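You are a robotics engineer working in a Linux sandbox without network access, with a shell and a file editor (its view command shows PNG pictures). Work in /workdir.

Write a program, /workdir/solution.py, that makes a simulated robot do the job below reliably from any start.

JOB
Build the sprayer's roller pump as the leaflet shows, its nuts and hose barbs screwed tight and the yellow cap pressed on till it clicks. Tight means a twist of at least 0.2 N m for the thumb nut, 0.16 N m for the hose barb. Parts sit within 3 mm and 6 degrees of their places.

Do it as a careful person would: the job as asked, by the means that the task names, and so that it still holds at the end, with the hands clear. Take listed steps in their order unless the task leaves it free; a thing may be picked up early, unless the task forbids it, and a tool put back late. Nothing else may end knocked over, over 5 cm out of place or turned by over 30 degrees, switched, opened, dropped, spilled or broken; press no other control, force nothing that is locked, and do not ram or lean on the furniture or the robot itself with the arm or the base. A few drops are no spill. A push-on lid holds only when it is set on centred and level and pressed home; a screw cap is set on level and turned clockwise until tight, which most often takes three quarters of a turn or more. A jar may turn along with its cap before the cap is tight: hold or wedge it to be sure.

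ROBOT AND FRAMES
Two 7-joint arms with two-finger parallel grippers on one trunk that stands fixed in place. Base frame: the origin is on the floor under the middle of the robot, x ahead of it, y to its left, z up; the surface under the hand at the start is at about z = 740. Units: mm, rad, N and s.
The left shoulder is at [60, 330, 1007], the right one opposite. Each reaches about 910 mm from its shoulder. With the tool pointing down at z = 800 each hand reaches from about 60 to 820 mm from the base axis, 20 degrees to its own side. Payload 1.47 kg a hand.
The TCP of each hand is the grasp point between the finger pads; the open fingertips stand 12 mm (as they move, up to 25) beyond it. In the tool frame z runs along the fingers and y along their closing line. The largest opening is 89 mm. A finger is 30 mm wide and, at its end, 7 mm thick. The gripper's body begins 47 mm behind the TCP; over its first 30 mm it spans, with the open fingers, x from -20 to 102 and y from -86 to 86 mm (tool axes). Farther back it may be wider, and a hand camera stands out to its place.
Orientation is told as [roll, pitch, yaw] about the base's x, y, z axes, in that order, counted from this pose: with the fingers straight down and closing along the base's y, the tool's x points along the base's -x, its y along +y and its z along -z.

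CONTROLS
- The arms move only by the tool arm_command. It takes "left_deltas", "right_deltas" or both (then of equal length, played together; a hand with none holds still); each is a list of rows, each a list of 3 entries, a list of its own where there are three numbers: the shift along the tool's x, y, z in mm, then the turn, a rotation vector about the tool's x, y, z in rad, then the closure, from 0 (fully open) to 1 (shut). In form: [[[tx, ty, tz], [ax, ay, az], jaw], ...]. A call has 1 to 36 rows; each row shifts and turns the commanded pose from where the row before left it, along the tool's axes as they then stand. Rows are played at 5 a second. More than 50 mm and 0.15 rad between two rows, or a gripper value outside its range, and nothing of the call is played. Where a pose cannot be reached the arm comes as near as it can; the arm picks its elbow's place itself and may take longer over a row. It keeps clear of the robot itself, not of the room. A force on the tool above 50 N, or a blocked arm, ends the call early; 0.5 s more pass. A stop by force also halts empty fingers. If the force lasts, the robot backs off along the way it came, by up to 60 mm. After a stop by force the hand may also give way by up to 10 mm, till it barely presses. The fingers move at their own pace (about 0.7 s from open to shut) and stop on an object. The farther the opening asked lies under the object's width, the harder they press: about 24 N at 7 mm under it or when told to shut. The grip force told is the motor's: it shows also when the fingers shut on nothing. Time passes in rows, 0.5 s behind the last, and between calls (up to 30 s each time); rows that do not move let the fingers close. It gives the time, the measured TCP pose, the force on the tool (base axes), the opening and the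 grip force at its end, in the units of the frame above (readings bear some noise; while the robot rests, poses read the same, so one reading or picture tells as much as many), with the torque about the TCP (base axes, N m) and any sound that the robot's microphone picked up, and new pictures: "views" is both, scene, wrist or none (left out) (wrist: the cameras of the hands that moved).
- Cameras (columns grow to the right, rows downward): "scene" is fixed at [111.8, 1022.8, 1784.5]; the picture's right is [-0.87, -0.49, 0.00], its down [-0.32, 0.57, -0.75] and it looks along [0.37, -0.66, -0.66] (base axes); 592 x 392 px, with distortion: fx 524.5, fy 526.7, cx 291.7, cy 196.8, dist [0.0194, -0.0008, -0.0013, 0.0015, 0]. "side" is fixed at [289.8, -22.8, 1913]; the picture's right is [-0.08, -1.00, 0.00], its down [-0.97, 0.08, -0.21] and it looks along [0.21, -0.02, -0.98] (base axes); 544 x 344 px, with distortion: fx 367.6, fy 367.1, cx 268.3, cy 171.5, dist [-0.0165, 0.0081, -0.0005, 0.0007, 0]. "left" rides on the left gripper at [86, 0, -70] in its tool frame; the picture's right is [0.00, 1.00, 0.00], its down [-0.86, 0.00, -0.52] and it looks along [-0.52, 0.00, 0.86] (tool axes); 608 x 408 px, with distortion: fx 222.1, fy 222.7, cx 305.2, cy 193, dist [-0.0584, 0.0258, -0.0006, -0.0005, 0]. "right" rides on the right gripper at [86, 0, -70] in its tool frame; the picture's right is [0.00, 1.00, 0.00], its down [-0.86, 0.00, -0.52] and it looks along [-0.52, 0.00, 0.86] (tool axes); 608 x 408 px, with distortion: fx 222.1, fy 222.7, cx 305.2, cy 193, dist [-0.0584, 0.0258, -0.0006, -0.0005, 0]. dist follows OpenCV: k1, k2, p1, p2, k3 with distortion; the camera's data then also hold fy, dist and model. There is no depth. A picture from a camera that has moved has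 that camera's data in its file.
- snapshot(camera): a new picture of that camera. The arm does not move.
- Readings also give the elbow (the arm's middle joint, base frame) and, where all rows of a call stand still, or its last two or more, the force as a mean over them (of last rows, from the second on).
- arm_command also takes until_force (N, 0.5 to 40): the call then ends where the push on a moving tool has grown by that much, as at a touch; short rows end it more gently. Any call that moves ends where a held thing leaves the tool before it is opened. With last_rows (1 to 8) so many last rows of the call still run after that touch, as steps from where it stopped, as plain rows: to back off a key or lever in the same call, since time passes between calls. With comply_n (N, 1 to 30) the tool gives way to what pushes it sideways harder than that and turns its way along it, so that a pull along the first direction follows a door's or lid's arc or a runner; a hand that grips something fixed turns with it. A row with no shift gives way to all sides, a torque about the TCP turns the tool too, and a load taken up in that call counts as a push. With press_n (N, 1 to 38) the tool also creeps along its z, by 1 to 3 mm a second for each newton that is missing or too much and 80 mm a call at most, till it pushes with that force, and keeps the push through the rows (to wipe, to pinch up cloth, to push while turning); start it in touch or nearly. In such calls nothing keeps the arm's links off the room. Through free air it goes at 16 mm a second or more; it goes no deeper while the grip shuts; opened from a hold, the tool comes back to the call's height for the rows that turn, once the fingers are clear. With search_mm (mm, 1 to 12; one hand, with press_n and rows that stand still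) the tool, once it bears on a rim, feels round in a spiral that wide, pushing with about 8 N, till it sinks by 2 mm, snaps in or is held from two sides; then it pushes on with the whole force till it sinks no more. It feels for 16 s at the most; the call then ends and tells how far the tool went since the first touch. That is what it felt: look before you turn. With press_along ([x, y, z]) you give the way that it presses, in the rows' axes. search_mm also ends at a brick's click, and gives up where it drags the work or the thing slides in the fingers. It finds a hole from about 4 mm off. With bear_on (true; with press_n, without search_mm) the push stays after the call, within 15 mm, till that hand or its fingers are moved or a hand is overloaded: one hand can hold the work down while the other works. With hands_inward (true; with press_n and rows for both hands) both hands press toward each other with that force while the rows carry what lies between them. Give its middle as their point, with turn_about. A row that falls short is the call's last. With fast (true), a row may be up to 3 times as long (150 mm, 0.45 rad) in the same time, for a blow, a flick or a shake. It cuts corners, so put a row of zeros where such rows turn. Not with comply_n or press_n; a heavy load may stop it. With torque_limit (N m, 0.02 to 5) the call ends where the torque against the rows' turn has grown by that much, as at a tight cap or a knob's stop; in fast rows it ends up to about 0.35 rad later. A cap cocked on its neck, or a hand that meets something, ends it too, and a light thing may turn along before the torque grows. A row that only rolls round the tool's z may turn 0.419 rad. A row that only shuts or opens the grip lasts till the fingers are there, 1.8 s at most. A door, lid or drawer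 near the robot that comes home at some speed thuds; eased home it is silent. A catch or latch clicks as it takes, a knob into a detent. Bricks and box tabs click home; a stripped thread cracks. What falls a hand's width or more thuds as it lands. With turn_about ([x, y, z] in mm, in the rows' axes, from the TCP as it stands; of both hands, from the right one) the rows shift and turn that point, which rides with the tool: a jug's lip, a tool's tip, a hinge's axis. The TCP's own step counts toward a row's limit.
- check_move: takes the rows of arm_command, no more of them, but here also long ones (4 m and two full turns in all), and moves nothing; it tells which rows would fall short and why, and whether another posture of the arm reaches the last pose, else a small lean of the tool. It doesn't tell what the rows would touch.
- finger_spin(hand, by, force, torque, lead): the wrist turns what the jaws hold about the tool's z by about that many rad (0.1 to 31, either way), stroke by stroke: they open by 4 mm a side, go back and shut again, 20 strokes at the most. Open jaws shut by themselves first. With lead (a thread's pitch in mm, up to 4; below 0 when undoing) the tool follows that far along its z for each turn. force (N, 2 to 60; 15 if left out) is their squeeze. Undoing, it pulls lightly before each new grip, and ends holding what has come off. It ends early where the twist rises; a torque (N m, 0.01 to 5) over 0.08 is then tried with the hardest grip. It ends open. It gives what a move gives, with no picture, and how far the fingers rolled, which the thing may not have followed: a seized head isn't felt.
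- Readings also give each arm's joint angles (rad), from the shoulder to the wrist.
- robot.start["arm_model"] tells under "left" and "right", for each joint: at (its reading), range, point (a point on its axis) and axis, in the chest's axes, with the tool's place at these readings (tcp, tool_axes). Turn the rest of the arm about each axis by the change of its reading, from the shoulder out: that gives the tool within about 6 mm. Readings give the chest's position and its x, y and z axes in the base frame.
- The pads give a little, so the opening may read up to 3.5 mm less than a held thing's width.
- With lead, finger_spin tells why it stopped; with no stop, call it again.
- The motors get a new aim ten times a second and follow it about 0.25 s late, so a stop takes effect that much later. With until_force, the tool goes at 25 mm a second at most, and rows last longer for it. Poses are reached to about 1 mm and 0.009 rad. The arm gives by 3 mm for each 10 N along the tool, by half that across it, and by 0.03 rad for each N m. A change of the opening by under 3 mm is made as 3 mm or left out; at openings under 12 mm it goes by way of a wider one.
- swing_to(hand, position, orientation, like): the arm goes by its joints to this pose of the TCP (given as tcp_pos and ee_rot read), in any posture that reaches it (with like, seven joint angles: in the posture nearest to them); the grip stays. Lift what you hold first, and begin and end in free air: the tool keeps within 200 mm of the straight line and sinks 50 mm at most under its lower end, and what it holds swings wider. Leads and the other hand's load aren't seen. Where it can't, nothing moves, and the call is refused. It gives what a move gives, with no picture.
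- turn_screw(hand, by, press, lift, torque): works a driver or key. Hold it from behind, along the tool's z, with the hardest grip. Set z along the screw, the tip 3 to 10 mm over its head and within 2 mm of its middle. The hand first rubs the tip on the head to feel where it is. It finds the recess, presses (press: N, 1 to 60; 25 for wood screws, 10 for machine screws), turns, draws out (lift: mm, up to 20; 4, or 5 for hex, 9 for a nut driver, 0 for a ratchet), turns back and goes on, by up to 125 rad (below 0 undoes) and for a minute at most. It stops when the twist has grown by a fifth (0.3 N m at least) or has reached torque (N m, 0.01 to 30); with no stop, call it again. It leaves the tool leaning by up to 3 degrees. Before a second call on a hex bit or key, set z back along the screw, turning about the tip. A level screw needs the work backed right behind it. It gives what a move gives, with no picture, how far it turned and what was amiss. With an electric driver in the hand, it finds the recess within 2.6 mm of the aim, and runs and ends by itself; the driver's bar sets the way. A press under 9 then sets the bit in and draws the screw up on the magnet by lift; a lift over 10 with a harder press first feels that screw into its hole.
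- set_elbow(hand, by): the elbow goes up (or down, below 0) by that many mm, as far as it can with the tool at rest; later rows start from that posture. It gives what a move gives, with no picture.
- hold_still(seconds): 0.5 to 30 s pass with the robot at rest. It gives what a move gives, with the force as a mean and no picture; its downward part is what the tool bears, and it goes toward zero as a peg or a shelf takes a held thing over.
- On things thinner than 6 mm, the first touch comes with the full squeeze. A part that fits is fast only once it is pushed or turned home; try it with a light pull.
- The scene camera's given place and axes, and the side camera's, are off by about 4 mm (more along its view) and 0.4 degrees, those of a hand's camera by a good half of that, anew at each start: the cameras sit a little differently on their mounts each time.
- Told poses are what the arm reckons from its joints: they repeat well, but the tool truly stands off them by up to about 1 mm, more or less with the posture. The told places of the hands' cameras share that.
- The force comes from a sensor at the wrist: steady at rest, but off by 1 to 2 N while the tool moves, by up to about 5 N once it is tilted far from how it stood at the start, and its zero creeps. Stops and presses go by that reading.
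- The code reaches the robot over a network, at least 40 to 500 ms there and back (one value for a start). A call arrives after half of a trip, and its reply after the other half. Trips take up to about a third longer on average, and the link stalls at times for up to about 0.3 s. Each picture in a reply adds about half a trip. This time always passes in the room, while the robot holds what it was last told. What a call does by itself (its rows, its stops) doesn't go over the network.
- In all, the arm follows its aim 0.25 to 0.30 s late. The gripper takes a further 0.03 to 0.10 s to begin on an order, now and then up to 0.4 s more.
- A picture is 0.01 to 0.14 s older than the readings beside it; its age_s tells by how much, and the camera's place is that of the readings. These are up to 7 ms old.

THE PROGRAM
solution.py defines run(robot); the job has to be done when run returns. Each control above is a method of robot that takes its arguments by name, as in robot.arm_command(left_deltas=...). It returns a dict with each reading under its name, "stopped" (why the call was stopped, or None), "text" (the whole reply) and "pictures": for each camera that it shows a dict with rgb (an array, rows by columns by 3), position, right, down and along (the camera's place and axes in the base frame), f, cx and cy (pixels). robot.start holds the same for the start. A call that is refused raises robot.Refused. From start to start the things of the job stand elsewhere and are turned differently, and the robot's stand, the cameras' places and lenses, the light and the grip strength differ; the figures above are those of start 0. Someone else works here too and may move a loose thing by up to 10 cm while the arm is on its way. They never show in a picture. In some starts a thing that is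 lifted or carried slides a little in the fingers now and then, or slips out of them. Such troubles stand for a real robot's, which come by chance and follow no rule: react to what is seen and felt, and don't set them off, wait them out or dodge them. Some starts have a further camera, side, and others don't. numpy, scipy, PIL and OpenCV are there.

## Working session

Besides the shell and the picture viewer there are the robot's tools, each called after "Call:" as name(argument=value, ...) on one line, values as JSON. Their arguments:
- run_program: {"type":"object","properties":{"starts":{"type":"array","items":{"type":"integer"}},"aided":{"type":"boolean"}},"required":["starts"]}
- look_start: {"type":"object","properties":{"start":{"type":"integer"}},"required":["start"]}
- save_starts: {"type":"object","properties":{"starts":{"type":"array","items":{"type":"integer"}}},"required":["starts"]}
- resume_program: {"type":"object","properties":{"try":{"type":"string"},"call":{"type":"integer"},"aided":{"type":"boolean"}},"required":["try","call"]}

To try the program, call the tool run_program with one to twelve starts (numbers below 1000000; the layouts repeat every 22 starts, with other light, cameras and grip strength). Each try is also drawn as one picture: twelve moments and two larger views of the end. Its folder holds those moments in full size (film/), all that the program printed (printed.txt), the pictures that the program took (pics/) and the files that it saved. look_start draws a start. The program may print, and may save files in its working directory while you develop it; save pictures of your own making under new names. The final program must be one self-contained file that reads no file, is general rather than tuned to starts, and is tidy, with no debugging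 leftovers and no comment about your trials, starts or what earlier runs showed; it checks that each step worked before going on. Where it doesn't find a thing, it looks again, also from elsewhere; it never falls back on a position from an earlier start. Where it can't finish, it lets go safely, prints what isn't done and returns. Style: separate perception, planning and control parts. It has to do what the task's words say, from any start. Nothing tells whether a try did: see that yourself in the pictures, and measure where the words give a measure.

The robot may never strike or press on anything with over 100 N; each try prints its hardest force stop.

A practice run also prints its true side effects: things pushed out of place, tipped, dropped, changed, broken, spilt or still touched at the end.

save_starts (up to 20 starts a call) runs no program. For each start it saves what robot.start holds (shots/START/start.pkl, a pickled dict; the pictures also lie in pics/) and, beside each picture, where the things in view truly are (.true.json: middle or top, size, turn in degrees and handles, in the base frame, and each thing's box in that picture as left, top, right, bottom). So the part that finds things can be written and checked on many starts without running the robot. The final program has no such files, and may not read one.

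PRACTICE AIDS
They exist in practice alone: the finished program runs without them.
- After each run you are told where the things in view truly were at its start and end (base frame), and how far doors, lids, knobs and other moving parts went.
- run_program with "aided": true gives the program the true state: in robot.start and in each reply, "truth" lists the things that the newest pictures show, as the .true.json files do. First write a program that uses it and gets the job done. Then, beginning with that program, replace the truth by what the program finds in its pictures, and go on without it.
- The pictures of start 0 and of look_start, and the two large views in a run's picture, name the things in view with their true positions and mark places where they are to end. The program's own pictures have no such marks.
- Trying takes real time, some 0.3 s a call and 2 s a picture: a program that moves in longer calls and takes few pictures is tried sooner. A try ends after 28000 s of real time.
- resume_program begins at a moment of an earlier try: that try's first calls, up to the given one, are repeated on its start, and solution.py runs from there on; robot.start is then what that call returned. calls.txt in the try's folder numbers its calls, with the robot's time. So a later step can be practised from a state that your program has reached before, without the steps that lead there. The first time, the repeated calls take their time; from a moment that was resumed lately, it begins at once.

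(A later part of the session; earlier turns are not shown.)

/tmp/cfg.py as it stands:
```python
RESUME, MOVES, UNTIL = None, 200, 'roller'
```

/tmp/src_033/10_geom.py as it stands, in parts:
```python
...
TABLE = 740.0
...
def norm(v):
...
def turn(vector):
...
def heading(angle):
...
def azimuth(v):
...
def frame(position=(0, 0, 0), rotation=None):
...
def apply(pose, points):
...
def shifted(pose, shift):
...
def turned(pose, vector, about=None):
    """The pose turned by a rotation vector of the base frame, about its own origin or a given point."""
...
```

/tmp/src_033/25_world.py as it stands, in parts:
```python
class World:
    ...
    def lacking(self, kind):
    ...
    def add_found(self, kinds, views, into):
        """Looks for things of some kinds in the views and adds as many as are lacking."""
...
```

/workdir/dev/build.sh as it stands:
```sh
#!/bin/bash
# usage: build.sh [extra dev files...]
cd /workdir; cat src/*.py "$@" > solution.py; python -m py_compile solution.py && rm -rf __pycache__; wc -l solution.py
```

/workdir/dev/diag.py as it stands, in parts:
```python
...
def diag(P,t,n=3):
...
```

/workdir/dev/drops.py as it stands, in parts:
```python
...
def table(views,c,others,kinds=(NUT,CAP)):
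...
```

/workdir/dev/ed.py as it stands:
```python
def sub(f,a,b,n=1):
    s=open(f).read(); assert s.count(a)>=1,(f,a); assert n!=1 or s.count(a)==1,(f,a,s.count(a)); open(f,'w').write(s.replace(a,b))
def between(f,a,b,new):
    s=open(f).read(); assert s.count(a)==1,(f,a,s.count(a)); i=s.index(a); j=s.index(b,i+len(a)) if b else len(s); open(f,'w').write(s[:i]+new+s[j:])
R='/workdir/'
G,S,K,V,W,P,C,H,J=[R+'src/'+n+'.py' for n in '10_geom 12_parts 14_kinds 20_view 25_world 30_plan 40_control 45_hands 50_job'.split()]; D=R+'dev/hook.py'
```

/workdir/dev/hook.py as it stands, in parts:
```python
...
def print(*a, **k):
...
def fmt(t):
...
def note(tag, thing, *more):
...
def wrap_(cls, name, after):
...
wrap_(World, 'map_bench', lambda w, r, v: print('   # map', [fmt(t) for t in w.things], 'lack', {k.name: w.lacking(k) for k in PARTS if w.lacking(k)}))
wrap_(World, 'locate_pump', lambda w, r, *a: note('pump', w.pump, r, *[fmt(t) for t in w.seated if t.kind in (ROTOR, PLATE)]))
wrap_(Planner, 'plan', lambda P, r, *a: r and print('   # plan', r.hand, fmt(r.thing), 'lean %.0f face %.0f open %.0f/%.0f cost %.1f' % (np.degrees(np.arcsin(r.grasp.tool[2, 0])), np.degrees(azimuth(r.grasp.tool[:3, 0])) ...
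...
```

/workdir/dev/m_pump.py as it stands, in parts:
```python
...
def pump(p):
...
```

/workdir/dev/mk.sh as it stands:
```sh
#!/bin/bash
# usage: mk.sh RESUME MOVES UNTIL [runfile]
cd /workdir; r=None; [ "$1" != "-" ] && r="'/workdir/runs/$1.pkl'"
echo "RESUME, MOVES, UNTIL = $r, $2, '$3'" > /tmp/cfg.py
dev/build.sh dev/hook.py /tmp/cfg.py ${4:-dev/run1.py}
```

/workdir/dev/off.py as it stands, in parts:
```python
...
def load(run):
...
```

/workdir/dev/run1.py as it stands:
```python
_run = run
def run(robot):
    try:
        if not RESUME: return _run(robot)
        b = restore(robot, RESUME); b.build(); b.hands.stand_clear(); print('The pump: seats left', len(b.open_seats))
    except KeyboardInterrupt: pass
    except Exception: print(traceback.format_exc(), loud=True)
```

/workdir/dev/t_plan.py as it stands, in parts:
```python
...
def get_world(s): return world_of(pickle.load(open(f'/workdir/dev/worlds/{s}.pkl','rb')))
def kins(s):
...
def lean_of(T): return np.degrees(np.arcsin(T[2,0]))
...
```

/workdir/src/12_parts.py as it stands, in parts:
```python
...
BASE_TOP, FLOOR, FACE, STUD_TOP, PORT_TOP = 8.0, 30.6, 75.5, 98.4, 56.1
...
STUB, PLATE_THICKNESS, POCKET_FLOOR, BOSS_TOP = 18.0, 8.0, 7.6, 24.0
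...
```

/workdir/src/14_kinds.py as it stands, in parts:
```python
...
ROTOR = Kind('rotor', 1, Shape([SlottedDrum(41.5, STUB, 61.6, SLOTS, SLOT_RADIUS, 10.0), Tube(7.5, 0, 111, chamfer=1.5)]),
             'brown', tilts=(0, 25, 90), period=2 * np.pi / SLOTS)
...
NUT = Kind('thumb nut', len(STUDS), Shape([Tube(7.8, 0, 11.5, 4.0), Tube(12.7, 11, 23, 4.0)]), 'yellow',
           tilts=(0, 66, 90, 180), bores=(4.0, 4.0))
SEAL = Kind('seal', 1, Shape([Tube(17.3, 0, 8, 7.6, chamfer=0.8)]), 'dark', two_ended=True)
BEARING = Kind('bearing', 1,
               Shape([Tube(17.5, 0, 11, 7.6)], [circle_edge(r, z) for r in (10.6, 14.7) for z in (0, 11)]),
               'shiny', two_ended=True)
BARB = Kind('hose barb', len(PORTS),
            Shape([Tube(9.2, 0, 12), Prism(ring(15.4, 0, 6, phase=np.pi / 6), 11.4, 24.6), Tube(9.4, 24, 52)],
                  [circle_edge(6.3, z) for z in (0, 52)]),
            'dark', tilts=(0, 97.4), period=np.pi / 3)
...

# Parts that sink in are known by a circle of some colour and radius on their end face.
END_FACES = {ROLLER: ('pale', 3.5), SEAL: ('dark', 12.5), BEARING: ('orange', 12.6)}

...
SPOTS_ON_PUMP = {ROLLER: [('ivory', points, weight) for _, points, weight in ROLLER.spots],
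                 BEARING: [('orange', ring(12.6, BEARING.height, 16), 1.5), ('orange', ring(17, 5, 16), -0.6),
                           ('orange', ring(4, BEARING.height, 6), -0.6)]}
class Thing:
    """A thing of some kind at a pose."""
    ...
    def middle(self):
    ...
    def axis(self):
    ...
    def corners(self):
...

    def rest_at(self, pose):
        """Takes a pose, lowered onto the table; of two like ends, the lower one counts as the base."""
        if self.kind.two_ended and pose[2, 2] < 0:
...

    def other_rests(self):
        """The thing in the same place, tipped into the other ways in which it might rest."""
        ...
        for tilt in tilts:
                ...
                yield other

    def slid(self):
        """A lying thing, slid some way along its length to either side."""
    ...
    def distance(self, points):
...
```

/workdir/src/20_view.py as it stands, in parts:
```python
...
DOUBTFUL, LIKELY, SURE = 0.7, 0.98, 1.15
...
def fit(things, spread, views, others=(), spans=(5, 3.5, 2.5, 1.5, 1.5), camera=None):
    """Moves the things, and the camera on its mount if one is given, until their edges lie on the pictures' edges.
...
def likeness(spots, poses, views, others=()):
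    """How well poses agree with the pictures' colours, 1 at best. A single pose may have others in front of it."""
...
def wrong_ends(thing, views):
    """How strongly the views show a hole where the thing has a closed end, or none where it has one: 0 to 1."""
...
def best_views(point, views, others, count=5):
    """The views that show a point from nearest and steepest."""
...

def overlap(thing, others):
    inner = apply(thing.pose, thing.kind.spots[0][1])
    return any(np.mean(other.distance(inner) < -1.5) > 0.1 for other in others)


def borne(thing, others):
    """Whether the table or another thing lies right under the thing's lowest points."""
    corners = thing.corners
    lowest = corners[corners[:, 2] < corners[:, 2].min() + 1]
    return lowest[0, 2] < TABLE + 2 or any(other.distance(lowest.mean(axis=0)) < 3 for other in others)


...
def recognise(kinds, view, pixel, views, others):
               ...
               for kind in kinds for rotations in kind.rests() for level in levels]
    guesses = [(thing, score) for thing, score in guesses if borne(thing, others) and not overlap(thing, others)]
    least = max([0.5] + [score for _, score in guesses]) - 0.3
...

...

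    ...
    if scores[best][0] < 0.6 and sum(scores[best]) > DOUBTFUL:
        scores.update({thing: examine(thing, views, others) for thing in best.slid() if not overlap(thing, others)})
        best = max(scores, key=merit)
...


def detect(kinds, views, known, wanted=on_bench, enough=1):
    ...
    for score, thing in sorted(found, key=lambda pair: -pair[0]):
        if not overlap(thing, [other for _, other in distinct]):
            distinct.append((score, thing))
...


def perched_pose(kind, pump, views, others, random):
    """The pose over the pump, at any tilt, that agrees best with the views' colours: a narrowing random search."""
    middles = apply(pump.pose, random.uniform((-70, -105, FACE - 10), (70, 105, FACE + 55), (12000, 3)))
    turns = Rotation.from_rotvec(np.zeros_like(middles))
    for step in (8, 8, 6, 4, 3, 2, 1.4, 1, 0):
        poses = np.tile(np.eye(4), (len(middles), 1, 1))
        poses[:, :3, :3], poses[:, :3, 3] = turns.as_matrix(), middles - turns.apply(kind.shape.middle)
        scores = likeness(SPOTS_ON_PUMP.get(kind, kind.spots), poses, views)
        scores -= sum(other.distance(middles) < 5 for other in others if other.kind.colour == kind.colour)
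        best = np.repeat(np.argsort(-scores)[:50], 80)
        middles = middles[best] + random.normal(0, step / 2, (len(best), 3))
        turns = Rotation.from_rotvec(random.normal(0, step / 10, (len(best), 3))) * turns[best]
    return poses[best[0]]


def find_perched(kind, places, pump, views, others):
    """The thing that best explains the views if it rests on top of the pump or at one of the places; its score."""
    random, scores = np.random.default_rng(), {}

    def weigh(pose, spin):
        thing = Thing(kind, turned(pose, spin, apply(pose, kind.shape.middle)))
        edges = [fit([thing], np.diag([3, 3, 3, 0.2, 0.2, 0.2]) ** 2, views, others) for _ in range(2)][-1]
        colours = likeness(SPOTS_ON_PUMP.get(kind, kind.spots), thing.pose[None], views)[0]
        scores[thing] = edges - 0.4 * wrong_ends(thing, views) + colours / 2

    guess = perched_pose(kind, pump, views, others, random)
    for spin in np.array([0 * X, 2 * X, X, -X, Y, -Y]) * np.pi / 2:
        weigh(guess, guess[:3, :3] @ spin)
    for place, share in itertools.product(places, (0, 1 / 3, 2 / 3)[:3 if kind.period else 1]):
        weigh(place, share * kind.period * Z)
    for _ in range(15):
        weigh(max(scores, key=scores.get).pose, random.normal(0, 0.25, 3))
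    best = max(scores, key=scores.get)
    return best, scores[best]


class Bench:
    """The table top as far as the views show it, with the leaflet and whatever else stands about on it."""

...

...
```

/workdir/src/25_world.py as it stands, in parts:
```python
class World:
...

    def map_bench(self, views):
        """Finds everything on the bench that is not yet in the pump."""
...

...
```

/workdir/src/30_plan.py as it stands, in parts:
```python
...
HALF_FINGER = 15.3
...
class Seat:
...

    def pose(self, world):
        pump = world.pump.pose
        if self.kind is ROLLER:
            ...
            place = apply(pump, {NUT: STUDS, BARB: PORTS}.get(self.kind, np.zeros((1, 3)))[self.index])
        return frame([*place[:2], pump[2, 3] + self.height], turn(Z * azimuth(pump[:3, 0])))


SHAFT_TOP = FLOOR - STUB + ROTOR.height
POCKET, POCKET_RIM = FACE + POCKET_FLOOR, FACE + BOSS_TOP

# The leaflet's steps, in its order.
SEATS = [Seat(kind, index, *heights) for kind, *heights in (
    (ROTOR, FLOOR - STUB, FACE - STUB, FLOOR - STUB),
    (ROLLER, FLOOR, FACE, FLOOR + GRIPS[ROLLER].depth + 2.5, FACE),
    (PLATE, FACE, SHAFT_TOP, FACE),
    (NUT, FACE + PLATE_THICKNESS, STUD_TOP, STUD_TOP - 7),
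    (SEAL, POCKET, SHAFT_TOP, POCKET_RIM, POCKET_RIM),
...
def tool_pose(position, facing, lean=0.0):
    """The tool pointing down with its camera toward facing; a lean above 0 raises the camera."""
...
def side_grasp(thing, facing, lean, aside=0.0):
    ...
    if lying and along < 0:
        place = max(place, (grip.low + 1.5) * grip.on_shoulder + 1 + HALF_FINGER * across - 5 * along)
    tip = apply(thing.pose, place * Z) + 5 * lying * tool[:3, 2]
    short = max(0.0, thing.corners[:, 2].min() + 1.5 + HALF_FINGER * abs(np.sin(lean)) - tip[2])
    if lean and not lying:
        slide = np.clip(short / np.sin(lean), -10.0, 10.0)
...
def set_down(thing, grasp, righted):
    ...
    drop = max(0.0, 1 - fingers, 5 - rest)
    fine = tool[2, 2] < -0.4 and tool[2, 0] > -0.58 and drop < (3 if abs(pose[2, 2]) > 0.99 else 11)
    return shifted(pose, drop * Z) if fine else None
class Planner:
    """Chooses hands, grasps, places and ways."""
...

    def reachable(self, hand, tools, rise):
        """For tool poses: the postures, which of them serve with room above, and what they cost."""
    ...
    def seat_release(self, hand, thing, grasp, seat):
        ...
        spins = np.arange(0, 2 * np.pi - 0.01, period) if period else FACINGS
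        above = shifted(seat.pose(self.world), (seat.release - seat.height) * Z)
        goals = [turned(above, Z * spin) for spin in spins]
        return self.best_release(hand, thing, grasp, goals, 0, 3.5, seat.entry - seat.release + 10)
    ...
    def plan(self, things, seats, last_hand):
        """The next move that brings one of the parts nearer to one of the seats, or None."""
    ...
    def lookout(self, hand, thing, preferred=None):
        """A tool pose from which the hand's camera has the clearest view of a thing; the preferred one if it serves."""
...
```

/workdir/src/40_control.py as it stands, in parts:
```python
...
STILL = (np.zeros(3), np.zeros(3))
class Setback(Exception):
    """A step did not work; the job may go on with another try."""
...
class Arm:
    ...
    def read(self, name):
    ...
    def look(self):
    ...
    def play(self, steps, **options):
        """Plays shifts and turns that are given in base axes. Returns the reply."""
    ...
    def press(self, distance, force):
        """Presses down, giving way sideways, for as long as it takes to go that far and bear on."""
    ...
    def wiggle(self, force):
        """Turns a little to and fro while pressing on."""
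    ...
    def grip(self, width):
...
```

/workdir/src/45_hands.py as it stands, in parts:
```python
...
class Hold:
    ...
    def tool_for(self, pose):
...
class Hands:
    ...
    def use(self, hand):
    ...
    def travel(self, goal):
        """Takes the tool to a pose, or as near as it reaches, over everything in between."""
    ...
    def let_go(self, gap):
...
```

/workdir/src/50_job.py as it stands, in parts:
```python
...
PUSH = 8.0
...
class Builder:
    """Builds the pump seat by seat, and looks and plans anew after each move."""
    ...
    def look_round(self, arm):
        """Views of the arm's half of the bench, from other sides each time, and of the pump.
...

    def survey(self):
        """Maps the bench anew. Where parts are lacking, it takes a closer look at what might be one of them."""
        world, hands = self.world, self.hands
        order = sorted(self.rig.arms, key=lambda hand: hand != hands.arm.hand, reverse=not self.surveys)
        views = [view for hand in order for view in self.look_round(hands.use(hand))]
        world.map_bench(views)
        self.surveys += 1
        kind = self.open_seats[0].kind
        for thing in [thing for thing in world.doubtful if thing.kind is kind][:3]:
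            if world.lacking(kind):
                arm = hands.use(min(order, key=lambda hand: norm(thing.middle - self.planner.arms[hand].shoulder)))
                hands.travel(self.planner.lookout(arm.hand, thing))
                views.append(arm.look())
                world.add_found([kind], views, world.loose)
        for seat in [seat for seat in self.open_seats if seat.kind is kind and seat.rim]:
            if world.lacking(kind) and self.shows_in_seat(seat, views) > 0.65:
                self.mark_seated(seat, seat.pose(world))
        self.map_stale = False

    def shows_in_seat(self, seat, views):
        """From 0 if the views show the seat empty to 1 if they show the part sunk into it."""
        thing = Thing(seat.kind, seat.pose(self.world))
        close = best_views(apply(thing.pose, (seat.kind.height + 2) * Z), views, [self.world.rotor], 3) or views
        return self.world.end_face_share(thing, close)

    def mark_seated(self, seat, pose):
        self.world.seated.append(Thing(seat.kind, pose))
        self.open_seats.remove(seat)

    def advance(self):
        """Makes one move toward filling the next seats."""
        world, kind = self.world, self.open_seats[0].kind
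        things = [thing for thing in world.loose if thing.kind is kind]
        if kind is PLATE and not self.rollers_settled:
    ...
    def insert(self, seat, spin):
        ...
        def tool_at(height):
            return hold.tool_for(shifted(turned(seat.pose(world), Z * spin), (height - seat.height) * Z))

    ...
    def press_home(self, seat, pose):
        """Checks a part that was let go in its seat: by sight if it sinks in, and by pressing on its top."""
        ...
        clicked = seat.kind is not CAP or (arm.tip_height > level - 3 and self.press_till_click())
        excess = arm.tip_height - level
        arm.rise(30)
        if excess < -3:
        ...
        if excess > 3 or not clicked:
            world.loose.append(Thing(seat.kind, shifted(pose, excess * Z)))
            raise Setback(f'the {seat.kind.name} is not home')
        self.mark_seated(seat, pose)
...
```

```bash
cd /workdir && export OMP_NUM_THREADS=1 OPENBLAS_NUM_THREADS=1; python - <<'E'
exec(open('/workdir/dev/ed.py').read())
between(V,"def perched_pose","class Bench:",'''def perched_pose(kind, pump, views, others, random):
    """The pose over the pump, at any tilt, that agrees best with the views' colours: a narrowing random search."""
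    zone = (-70, -105, FACE - 10), (70, 105, FACE + 55)
    middles, turns = random.uniform(*zone, (12000, 3)), Rotation.from_rotvec(np.zeros((12000, 3)))
    for step in (8, 8, 6, 4, 3, 2, 1.4, 1, 0):
        poses = np.tile(np.eye(4), (len(middles), 1, 1))
        poses[:, :3, :3], poses[:, :3, 3] = turns.as_matrix(), middles - turns.apply(kind.shape.middle)
        scores = likeness(SPOTS_ON_PUMP.get(kind, kind.spots), pump.pose @ poses, views)
        for other in (other for other in others if other.kind.colour == kind.colour):
            scores -= other.distance(apply(pump.pose, middles)) < 5
        best = np.repeat(np.argsort(-scores)[:50], 80)
        middles = np.clip(middles[best] + random.normal(0, step / 2, (len(best), 3)), *zone)
        turns = Rotation.from_rotvec(random.normal(0, step / 10, (len(best), 3))) * turns[best]
    return pump.pose @ poses[best[0]]


def find_perched(kind, places, pump, views, others):
    """The thing that best explains the views if it rests on top of the pump or at one of the places; its score."""
    random, scores = np.random.default_rng(), {}

    def weigh(pose, spin):
        thing = Thing(kind, turned(pose, spin, apply(pose, kind.shape.middle)))
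        edges = [fit([thing], np.diag([3, 3, 3, 0.2, 0.2, 0.2]) ** 2, views, others) for _ in range(2)][-1]
        colours = likeness(SPOTS_ON_PUMP.get(kind, kind.spots), thing.pose[None], views)[0]
        scores[thing] = edges - 0.4 * wrong_ends(thing, views) + colours / 2 - 2 * overlap(thing, others)

    guess = perched_pose(kind, pump, views, others, random)
    for spin in np.array([0 * X, 2 * X, X, -X, Y, -Y]) * np.pi / 2:
        weigh(guess, guess[:3, :3] @ spin)
    for place, spin in itertools.product(places, np.unique(kind.period * np.arange(3) / 3)):
        weigh(place, spin * Z)
    for _ in range(15):
        weigh(max(scores, key=scores.get).pose, random.normal(0, 0.25, 3))
    best = max(scores, key=scores.get)
    return best.base_down(), scores[best]


''')
between(V,"def overlap(thing, others):","def borne",'''def overlap(thing, others):
    """The greatest share of a thing that lies inside one of the others."""
    inner = apply(thing.pose, thing.kind.spots[0][1])
    return max((np.mean(other.distance(inner) < -1.5) for other in others), default=0.0)


def apart(thing, others):
    return overlap(thing, others) <= 0.1


''')
sub(V,"borne(thing, others) and not overlap(thing, others)]","borne(thing, others) and apart(thing, others)]")
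sub(V,"best.slid() if not overlap(thing, others)})","best.slid() if apart(thing, others)})")
sub(V,"        if not overlap(thing, [other for _, other in distinct]):","        if apart(thing, [other for _, other in distinct]):")
between(K,"    def rest_at(self, pose):","    def other_rests",'''    def base_down(self):
        """The same thing, with the lower of two like ends counted as its base."""
        flipped = self.kind.two_ended and self.axis[2] < 0
        return Thing(self.kind, self.pose @ frame(self.kind.height * Z, turn(X * np.pi))) if flipped else self

    def rest_at(self, pose):
        """Takes a pose, lowered onto the table."""
        resting = Thing(self.kind, pose).base_down()
        self.pose = shifted(resting.pose, (TABLE - resting.corners[:, 2].min()) * Z)

''')
sub(K,"'dark', two_ended=True)","'dark', tilts=(0, 90), two_ended=True)")
sub(K,"'shiny', two_ended=True)","'shiny', tilts=(0, 90), two_ended=True)")
sub(P,"drop < (3 if abs(pose[2, 2]) > 0.99 else 11)","drop < (3 if abs(pose[2, 2]) > 0.99 and thing.kind.height > 15 else 11)")
sub(W,"    def map_bench(self, views):",'''    def add_perched(self, kind, places, views):
        """Looks for a part that has come to rest on top of the pump, or sticks at one of the places."""
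        close = best_views(apply(self.pump.pose, (SHAFT_TOP + 5) * Z), views, [], 8)
        thing, score = find_perched(kind, places, self.pump, close, self.things)
        self.loose += [thing] * int(score > DOUBTFUL)

    def map_bench(self, views):''')
sub(P,"SHAFT_TOP = FLOOR - STUB + ROTOR.height\n","")
sub(K,"\n# Parts that sink in are known","SHAFT_TOP = FLOOR - STUB + ROTOR.height\n\n# Parts that sink in are known")
sub(P,"    def pose(self, world):\n        pump = world.pump.pose",'    def pose(self, world, height=None):\n        """The pose of the seated part, or of the part over its seat with its base at some height."""\n        pump = world.pump.pose')
sub(P,"pump[2, 3] + self.height], turn","pump[2, 3] + (height or self.height)], turn")
sub(P,'''        above = shifted(seat.pose(self.world), (seat.release - seat.height) * Z)
        goals = [turned(above, Z * spin) for spin in spins]''','''        goals = [turned(seat.pose(self.world, seat.release), Z * spin) for spin in spins]''')
sub(J,"hold.tool_for(shifted(turned(seat.pose(world), Z * spin), (height - seat.height) * Z))","hold.tool_for(turned(seat.pose(world, height), Z * spin))")
between(J,"    def survey(self):","    def shows_in_seat",'''    def survey(self):
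        """Maps the bench anew, and seeks further if a part for the next seats is lacking."""
        order = sorted(self.rig.arms, key=lambda hand: hand != self.hands.arm.hand, reverse=not self.surveys)
        views = [view for hand in order for view in self.look_round(self.hands.use(hand))]
        self.world.map_bench(views)
        self.surveys, self.map_stale = self.surveys + 1, False
        if self.world.lacking(self.open_seats[0].kind):
            self.seek(self.open_seats[0].kind, views)

    def seek(self, kind, views):
        """Looks for a lacking part: closely at what might be one, then in its seats, then on top of the pump."""
        world, hands = self.world, self.hands
        seats = [seat for seat in self.open_seats if seat.kind is kind]
        for thing in [thing for thing in world.doubtful if thing.kind is kind][:3]:
            if world.lacking(kind):
                views.append(self.look_closely(thing))
                world.add_found([kind], views, world.loose)
        for seat in seats:
            if world.lacking(kind) and seat.rim and self.shows_in_seat(seat, views) > 0.65:
                above = seat.pose(world, SHAFT_TOP + 50)[:3, 3]
                shoulder = hands.use(self.planner.nearest_hand(above)).kinematics.shoulder
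                hands.travel(tool_pose(above, azimuth(above - shoulder)))
                self.press_home(seat, seat.pose(world))
        if world.lacking(kind):
            places = [seat.pose(world, height) for seat in seats for height in (seat.release, seat.entry)]
            world.add_perched(kind, places, views)

    def look_closely(self, thing):
        arm = self.hands.use(self.planner.nearest_hand(thing.middle))
        self.hands.travel(self.planner.lookout(arm.hand, thing))
        return arm.look()

''')
sub(P,"    def reachable(self, hand, tools, rise):",'''    def nearest_hand(self, point):
        return min(self.arms, key=lambda hand: norm(point - self.arms[hand].shoulder))

    def reachable(self, hand, tools, rise):''')
sub(J,"            world.loose.append(Thing(seat.kind, shifted(pose, excess * Z)))\n","")
sub(J,"        excess = arm.tip_height - level\n","        if arm.tip_height > level + 3:\n            arm.wiggle(2 * PUSH)\n            arm.press(0, PUSH)\n        excess = arm.tip_height - level\n")
sub(D,"wrap_(World, 'locate_pump'","_fp = find_perched\ndef find_perched(*a):\n    r = _fp(*a); note('perched', r[0], float(r[1])); return r\nwrap_(World, 'locate_pump'")
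E
cat > /tmp/v.py <<'E'
__name__='x'
exec(open('/workdir/dev/t_plan.py').read())
import itertools
for s,kind,yaw in [(0,BEARING,0),(0,SEAL,1.0),(3,BEARING,2.0),(5,SEAL,1.57)]:
    w=get_world(s); t=[t for t in w.loose if t.kind is kind][0]; c=t.middle.copy()
    t.rest_at(frame(c,turn(Z*yaw)@turn(Y*np.pi/2))); P=Planner(w,kins(s)); seat=[x for x in SEATS if x.kind is kind]
    pl=P.plan([t],seat,'left'); print(fmt(t), pl and (pl.hand,lean_of(pl.grasp.tool),lean_of(pl.release),fmt(Thing(kind,pl.goal))))
E
python /tmp/v.py; cat dev/x8.py
```

```text
bearin(664.5,229.6,757.5 tilt 90) ('left', np.float64(0.0), np.float64(0.007173962260868764), 'bearin(635.0,320.0,740.0)')
seal(677.6,302.6,757.3 tilt 90) ('left', np.float64(0.0), np.float64(-0.1336576229458139), 'seal(355.0,180.0,740.0)')
bearin(530.3,274.8,757.5 tilt 90) ('left', np.float64(-7.839080088954408), np.float64(17.188733853924678), 'bearin(425.0,390.0,740.0)')
seal(366.8,238.5,757.3 tilt 90) ('left', np.float64(57.29577951308232), np.float64(-32.70422048691769), 'seal(355.0,215.0,756.6 tilt 180)')
def layout_of(w):
    best = []
    for s in range(22):
        try: d = pickle.load(open(f'/workdir/dev/worlds/{s}.pkl', 'rb'))
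        except Exception: continue
        best.append((sum(min(norm(t.pose[:3, 3] - p[:3, 3]) for n, p, _ in d['loose']) for t in w.loose), s))
    return min(best)[1]
def drop_over(b, rng, kind, spread):
    w, P, H = b.world, b.planner, b.hands
    for _ in range(5):
        things = [t for t in w.loose if t.kind is kind and not getattr(t, 'used', 0)]
        plan = things and P.plan(things, [s for s in SEATS if s.kind is kind], H.arm.hand)
        if not plan: return
        try:
            if not H.pick(plan): continue
            if not plan.seat: H.set_down(plan.release); continue
            seat = plan.seat; off = spread * rng.uniform(0, 1) * heading(rng.uniform(0, 6.28))
            goal = shifted(plan.release, (seat.entry - seat.release + rng.uniform(45, 70)) * Z + off)
            if kind is NUT: goal = shifted(goal, 0.4 * (w.pump.middle - goal[:3, 3]) * [1, 1, 0] + 30 * Z)
            if kind is ROLLER or kind is BARB: goal = shifted(goal, 25 * Z)
            H.travel(goal); H.let_go(8); H.arm.play([STILL] * 3); print('   # dropped', kind.name, off); return
        except Setback as e:
            print('Setback', e); b.recover(); b.survey()
def save(b): pickle.dump(state(b), open(f"state{DEV['n']}.pkl", 'wb')); print('== state', DEV['n'])
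def seat_kinds(b, kinds):
    b.open_seats[:] = [s for s in SEATS if s.kind in kinds]; b.rollers_settled = True; b.build()
    b.open_seats[:] = [s for s in SEATS if s.kind not in kinds]
def run(robot):
    try:
        rig = Rig(robot); b = Builder(rig, find_pump(rig)); DEV['b'] = b; save(b); b.survey(); w = b.world; save(b)
        rng = np.random.default_rng(int(rig.arms['left'].tool[0, 3] * 10)); mode = MODES[layout_of(w)]; print('mode', mode, loud=True)
        if mode == 'D': drop_over(b, rng, ROTOR, 25)
        if mode == 'B': seat_kinds(b, [ROTOR]); drop_over(b, rng, PLATE, 25)
        if mode == 'A':
            seat_kinds(b, [ROTOR])
            for k in range(6):
                drop_over(b, rng, ROLLER, 35)
                if k == 2: save(b); b.survey(); save(b)
        if mode == 'C':
            seat_kinds(b, [ROTOR, PLATE])
            for k in (NUT, NUT, SEAL, BARB): drop_over(b, rng, k, 25)
            save(b); b.survey(); save(b)
            for k in (NUT, BEARING, CAP): drop_over(b, rng, k, 25)
        save(b); b.survey(); save(b)
    except Exception: print(traceback.format_exc(), loud=True)
MODES = dict(zip(range(22), 'ACBDACBDCABDACBDACBDAC'))
```

```bash
cd /workdir && export OMP_NUM_THREADS=1 OPENBLAS_NUM_THREADS=1; python - <<'E'
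exec(open('/workdir/dev/ed.py').read())
sub(P,"+ 1 + HALF_FINGER * across - 5 * along)\n","+ 1 + HALF_FINGER * across - 5 * along)\n    elif lying and thing.kind.two_ended:\n        place = min(place, grip.high + 5 - HALF_FINGER * across - 5 * along)\n")
E
sed -i 's/fmt(Thing(kind,pl.goal))/fmt(Thing(pl.thing.kind,pl.goal))/' /tmp/v.py; python /tmp/v.py
cat > dev/x9.py <<'E'
SABOTAGE = {}
def layout_of(w):
    best = []
    for s in range(22):
        try: d = pickle.load(open(f'/workdir/dev/worlds/{s}.pkl', 'rb'))
        except Exception: continue
        best.append((sum(min(norm(t.pose[:3, 3] - p[:3, 3]) for n, p, _ in d['loose']) for t in w.loose), s))
    return min(best)[1]
_insert = Builder.insert
def insert(b, seat, spin):
    H, w = b.hands, b.world; kind = seat.kind
    if not SABOTAGE:
        SABOTAGE['rng'] = np.random.default_rng(int(w.pump.pose[0, 3] * 1000)); SABOTAGE['todo'] = list(MODES[int(w.pump.pose[1, 3] * 1000) % len(MODES)])
        print('mode', SABOTAGE['todo'], loud=True)
    rng = SABOTAGE['rng']
    if kind.name in SABOTAGE['todo'] and (kind.count == 1 or rng.uniform() < 0.6):
        SABOTAGE['todo'].remove(kind.name)
        off = 25 * rng.uniform(0, 1) * heading(rng.uniform(0, 6.28)); pose = seat.pose(w, max(seat.entry, FACE + 20) + rng.uniform(15, 35))
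        if kind in (NUT, BARB): off = off + 0.4 * (w.pump.middle - pose[:3, 3]) * [1, 1, 0] + 25 * Z
        H.travel(H.hold.tool_for(shifted(turned(pose, Z * spin), off))); H.let_go(8); H.arm.play([STILL] * 3)
        raise Setback(f'DROPPED the {kind.name}')
    _insert(b, seat, spin)
Builder.insert = insert
MODES = [('roller', 'roller', 'thumb nut', 'seal', 'cap'), ('rotor', 'roller', 'thumb nut', 'bearing', 'hose barb'), ('roller', 'thumb nut', 'thumb nut', 'seal', 'bearing', 'cap')]
E
cat dev/run1.py dev/x9.py > /tmp/x9.py; dev/mk.sh - 200 x /tmp/x9.py
```

```text
bearin(664.5,229.6,757.5 tilt 90) ('left', np.float64(-25.0), np.float64(65.00000000000001), 'bearin(390.0,180.0,757.0 tilt 180)')
seal(677.6,302.6,757.3 tilt 90) ('left', np.float64(-25.0), np.float64(65.00000000000001), 'seal(600.0,320.0,754.0 tilt 180)')
bearin(530.3,274.8,757.5 tilt 90) ('left', np.float64(14.999999999999998), np.float64(14.999999999999998), 'bearin(560.8,281.5,757.5 tilt 90)')
seal(366.8,238.5,757.3 tilt 90) ('left', np.float64(-24.999999999999993), np.float64(64.99999999999999), 'seal(355.0,215.0,754.0 tilt 180)')
2373 solution.py
```

```bash
cd /workdir; ls; ls runs | tail -20; wc -l src/*; cat dev/x9.py; cat dev/mk.sh; cat dev/build.sh; cat dev/sum.sh
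```

```text
dev
pics
runs
shots
solution.py
src
start0
truths.txt
032_start144
032_start146
032_start148
032_start149
032_start150
033_start107
033_start122
033_start146
033_start148
033_start205
033_start206
033_start207
033_start208
033_start209
033_start210
034_start205
035_start208
035_start210
035_start230
035_start232
    16 src/00_head.py
   270 src/10_geom.py
   138 src/12_parts.py
   134 src/14_kinds.py
   478 src/20_view.py
    97 src/25_world.py
   470 src/30_plan.py
   180 src/40_control.py
   148 src/45_hands.py
   309 src/50_job.py
  2240 total
SABOTAGE = {}
def layout_of(w):
    best = []
    for s in range(22):
        try: d = pickle.load(open(f'/workdir/dev/worlds/{s}.pkl', 'rb'))
        except Exception: continue
        best.append((sum(min(norm(t.pose[:3, 3] - p[:3, 3]) for n, p, _ in d['loose']) for t in w.loose), s))
    return min(best)[1]
_insert = Builder.insert
def insert(b, seat, spin):
    H, w = b.hands, b.world; kind = seat.kind
    if not SABOTAGE:
        SABOTAGE['rng'] = np.random.default_rng(int(w.pump.pose[0, 3] * 1000)); SABOTAGE['todo'] = list(MODES[int(w.pump.pose[1, 3] * 1000) % len(MODES)])
        print('mode', SABOTAGE['todo'], loud=True)
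    rng = SABOTAGE['rng']
    if kind.name in SABOTAGE['todo'] and (kind.count == 1 or rng.uniform() < 0.6):
        SABOTAGE['todo'].remove(kind.name)
        off = 25 * rng.uniform(0, 1) * heading(rng.uniform(0, 6.28)); pose = seat.pose(w, max(seat.entry, FACE + 20) + rng.uniform(15, 35))
        if kind in (NUT, BARB): off = off + 0.4 * (w.pump.middle - pose[:3, 3]) * [1, 1, 0] + 25 * Z
        H.travel(H.hold.tool_for(shifted(turned(pose, Z * spin), off))); H.let_go(8); H.arm.play([STILL] * 3)
        raise Setback(f'DROPPED the {kind.name}')
    _insert(b, seat, spin)
Builder.insert = insert
MODES = [('roller', 'roller', 'thumb nut', 'seal', 'cap'), ('rotor', 'roller', 'thumb nut', 'bearing', 'hose barb'), ('roller', 'thumb nut', 'thumb nut', 'seal', 'bearing', 'cap')]
#!/bin/bash
# usage: mk.sh RESUME MOVES UNTIL [runfile]
cd /workdir; r=None; [ "$1" != "-" ] && r="'/workdir/runs/$1.pkl'"
echo "RESUME, MOVES, UNTIL = $r, $2, '$3'" > /tmp/cfg.py
dev/build.sh dev/hook.py /tmp/cfg.py ${4:-dev/run1.py}
#!/bin/bash
# usage: build.sh [extra dev files...]
cd /workdir; cat src/*.py "$@" > solution.py; python -m py_compile solution.py && rm -rf __pycache__; wc -l solution.py
#!/bin/bash
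# usage: sum.sh NNN
cd /workdir
for r in runs/$1_start*; do echo "== $r"; grep -n -E "Setback|Stopped|Not done|The pump|Traceback|Error|TRUE NEW|radii|stopped in.*force on the tool (is|was)|REFUSED" $r/log.txt | sed 's/  */ /g' | cut -c1-${2:-170}; done
```

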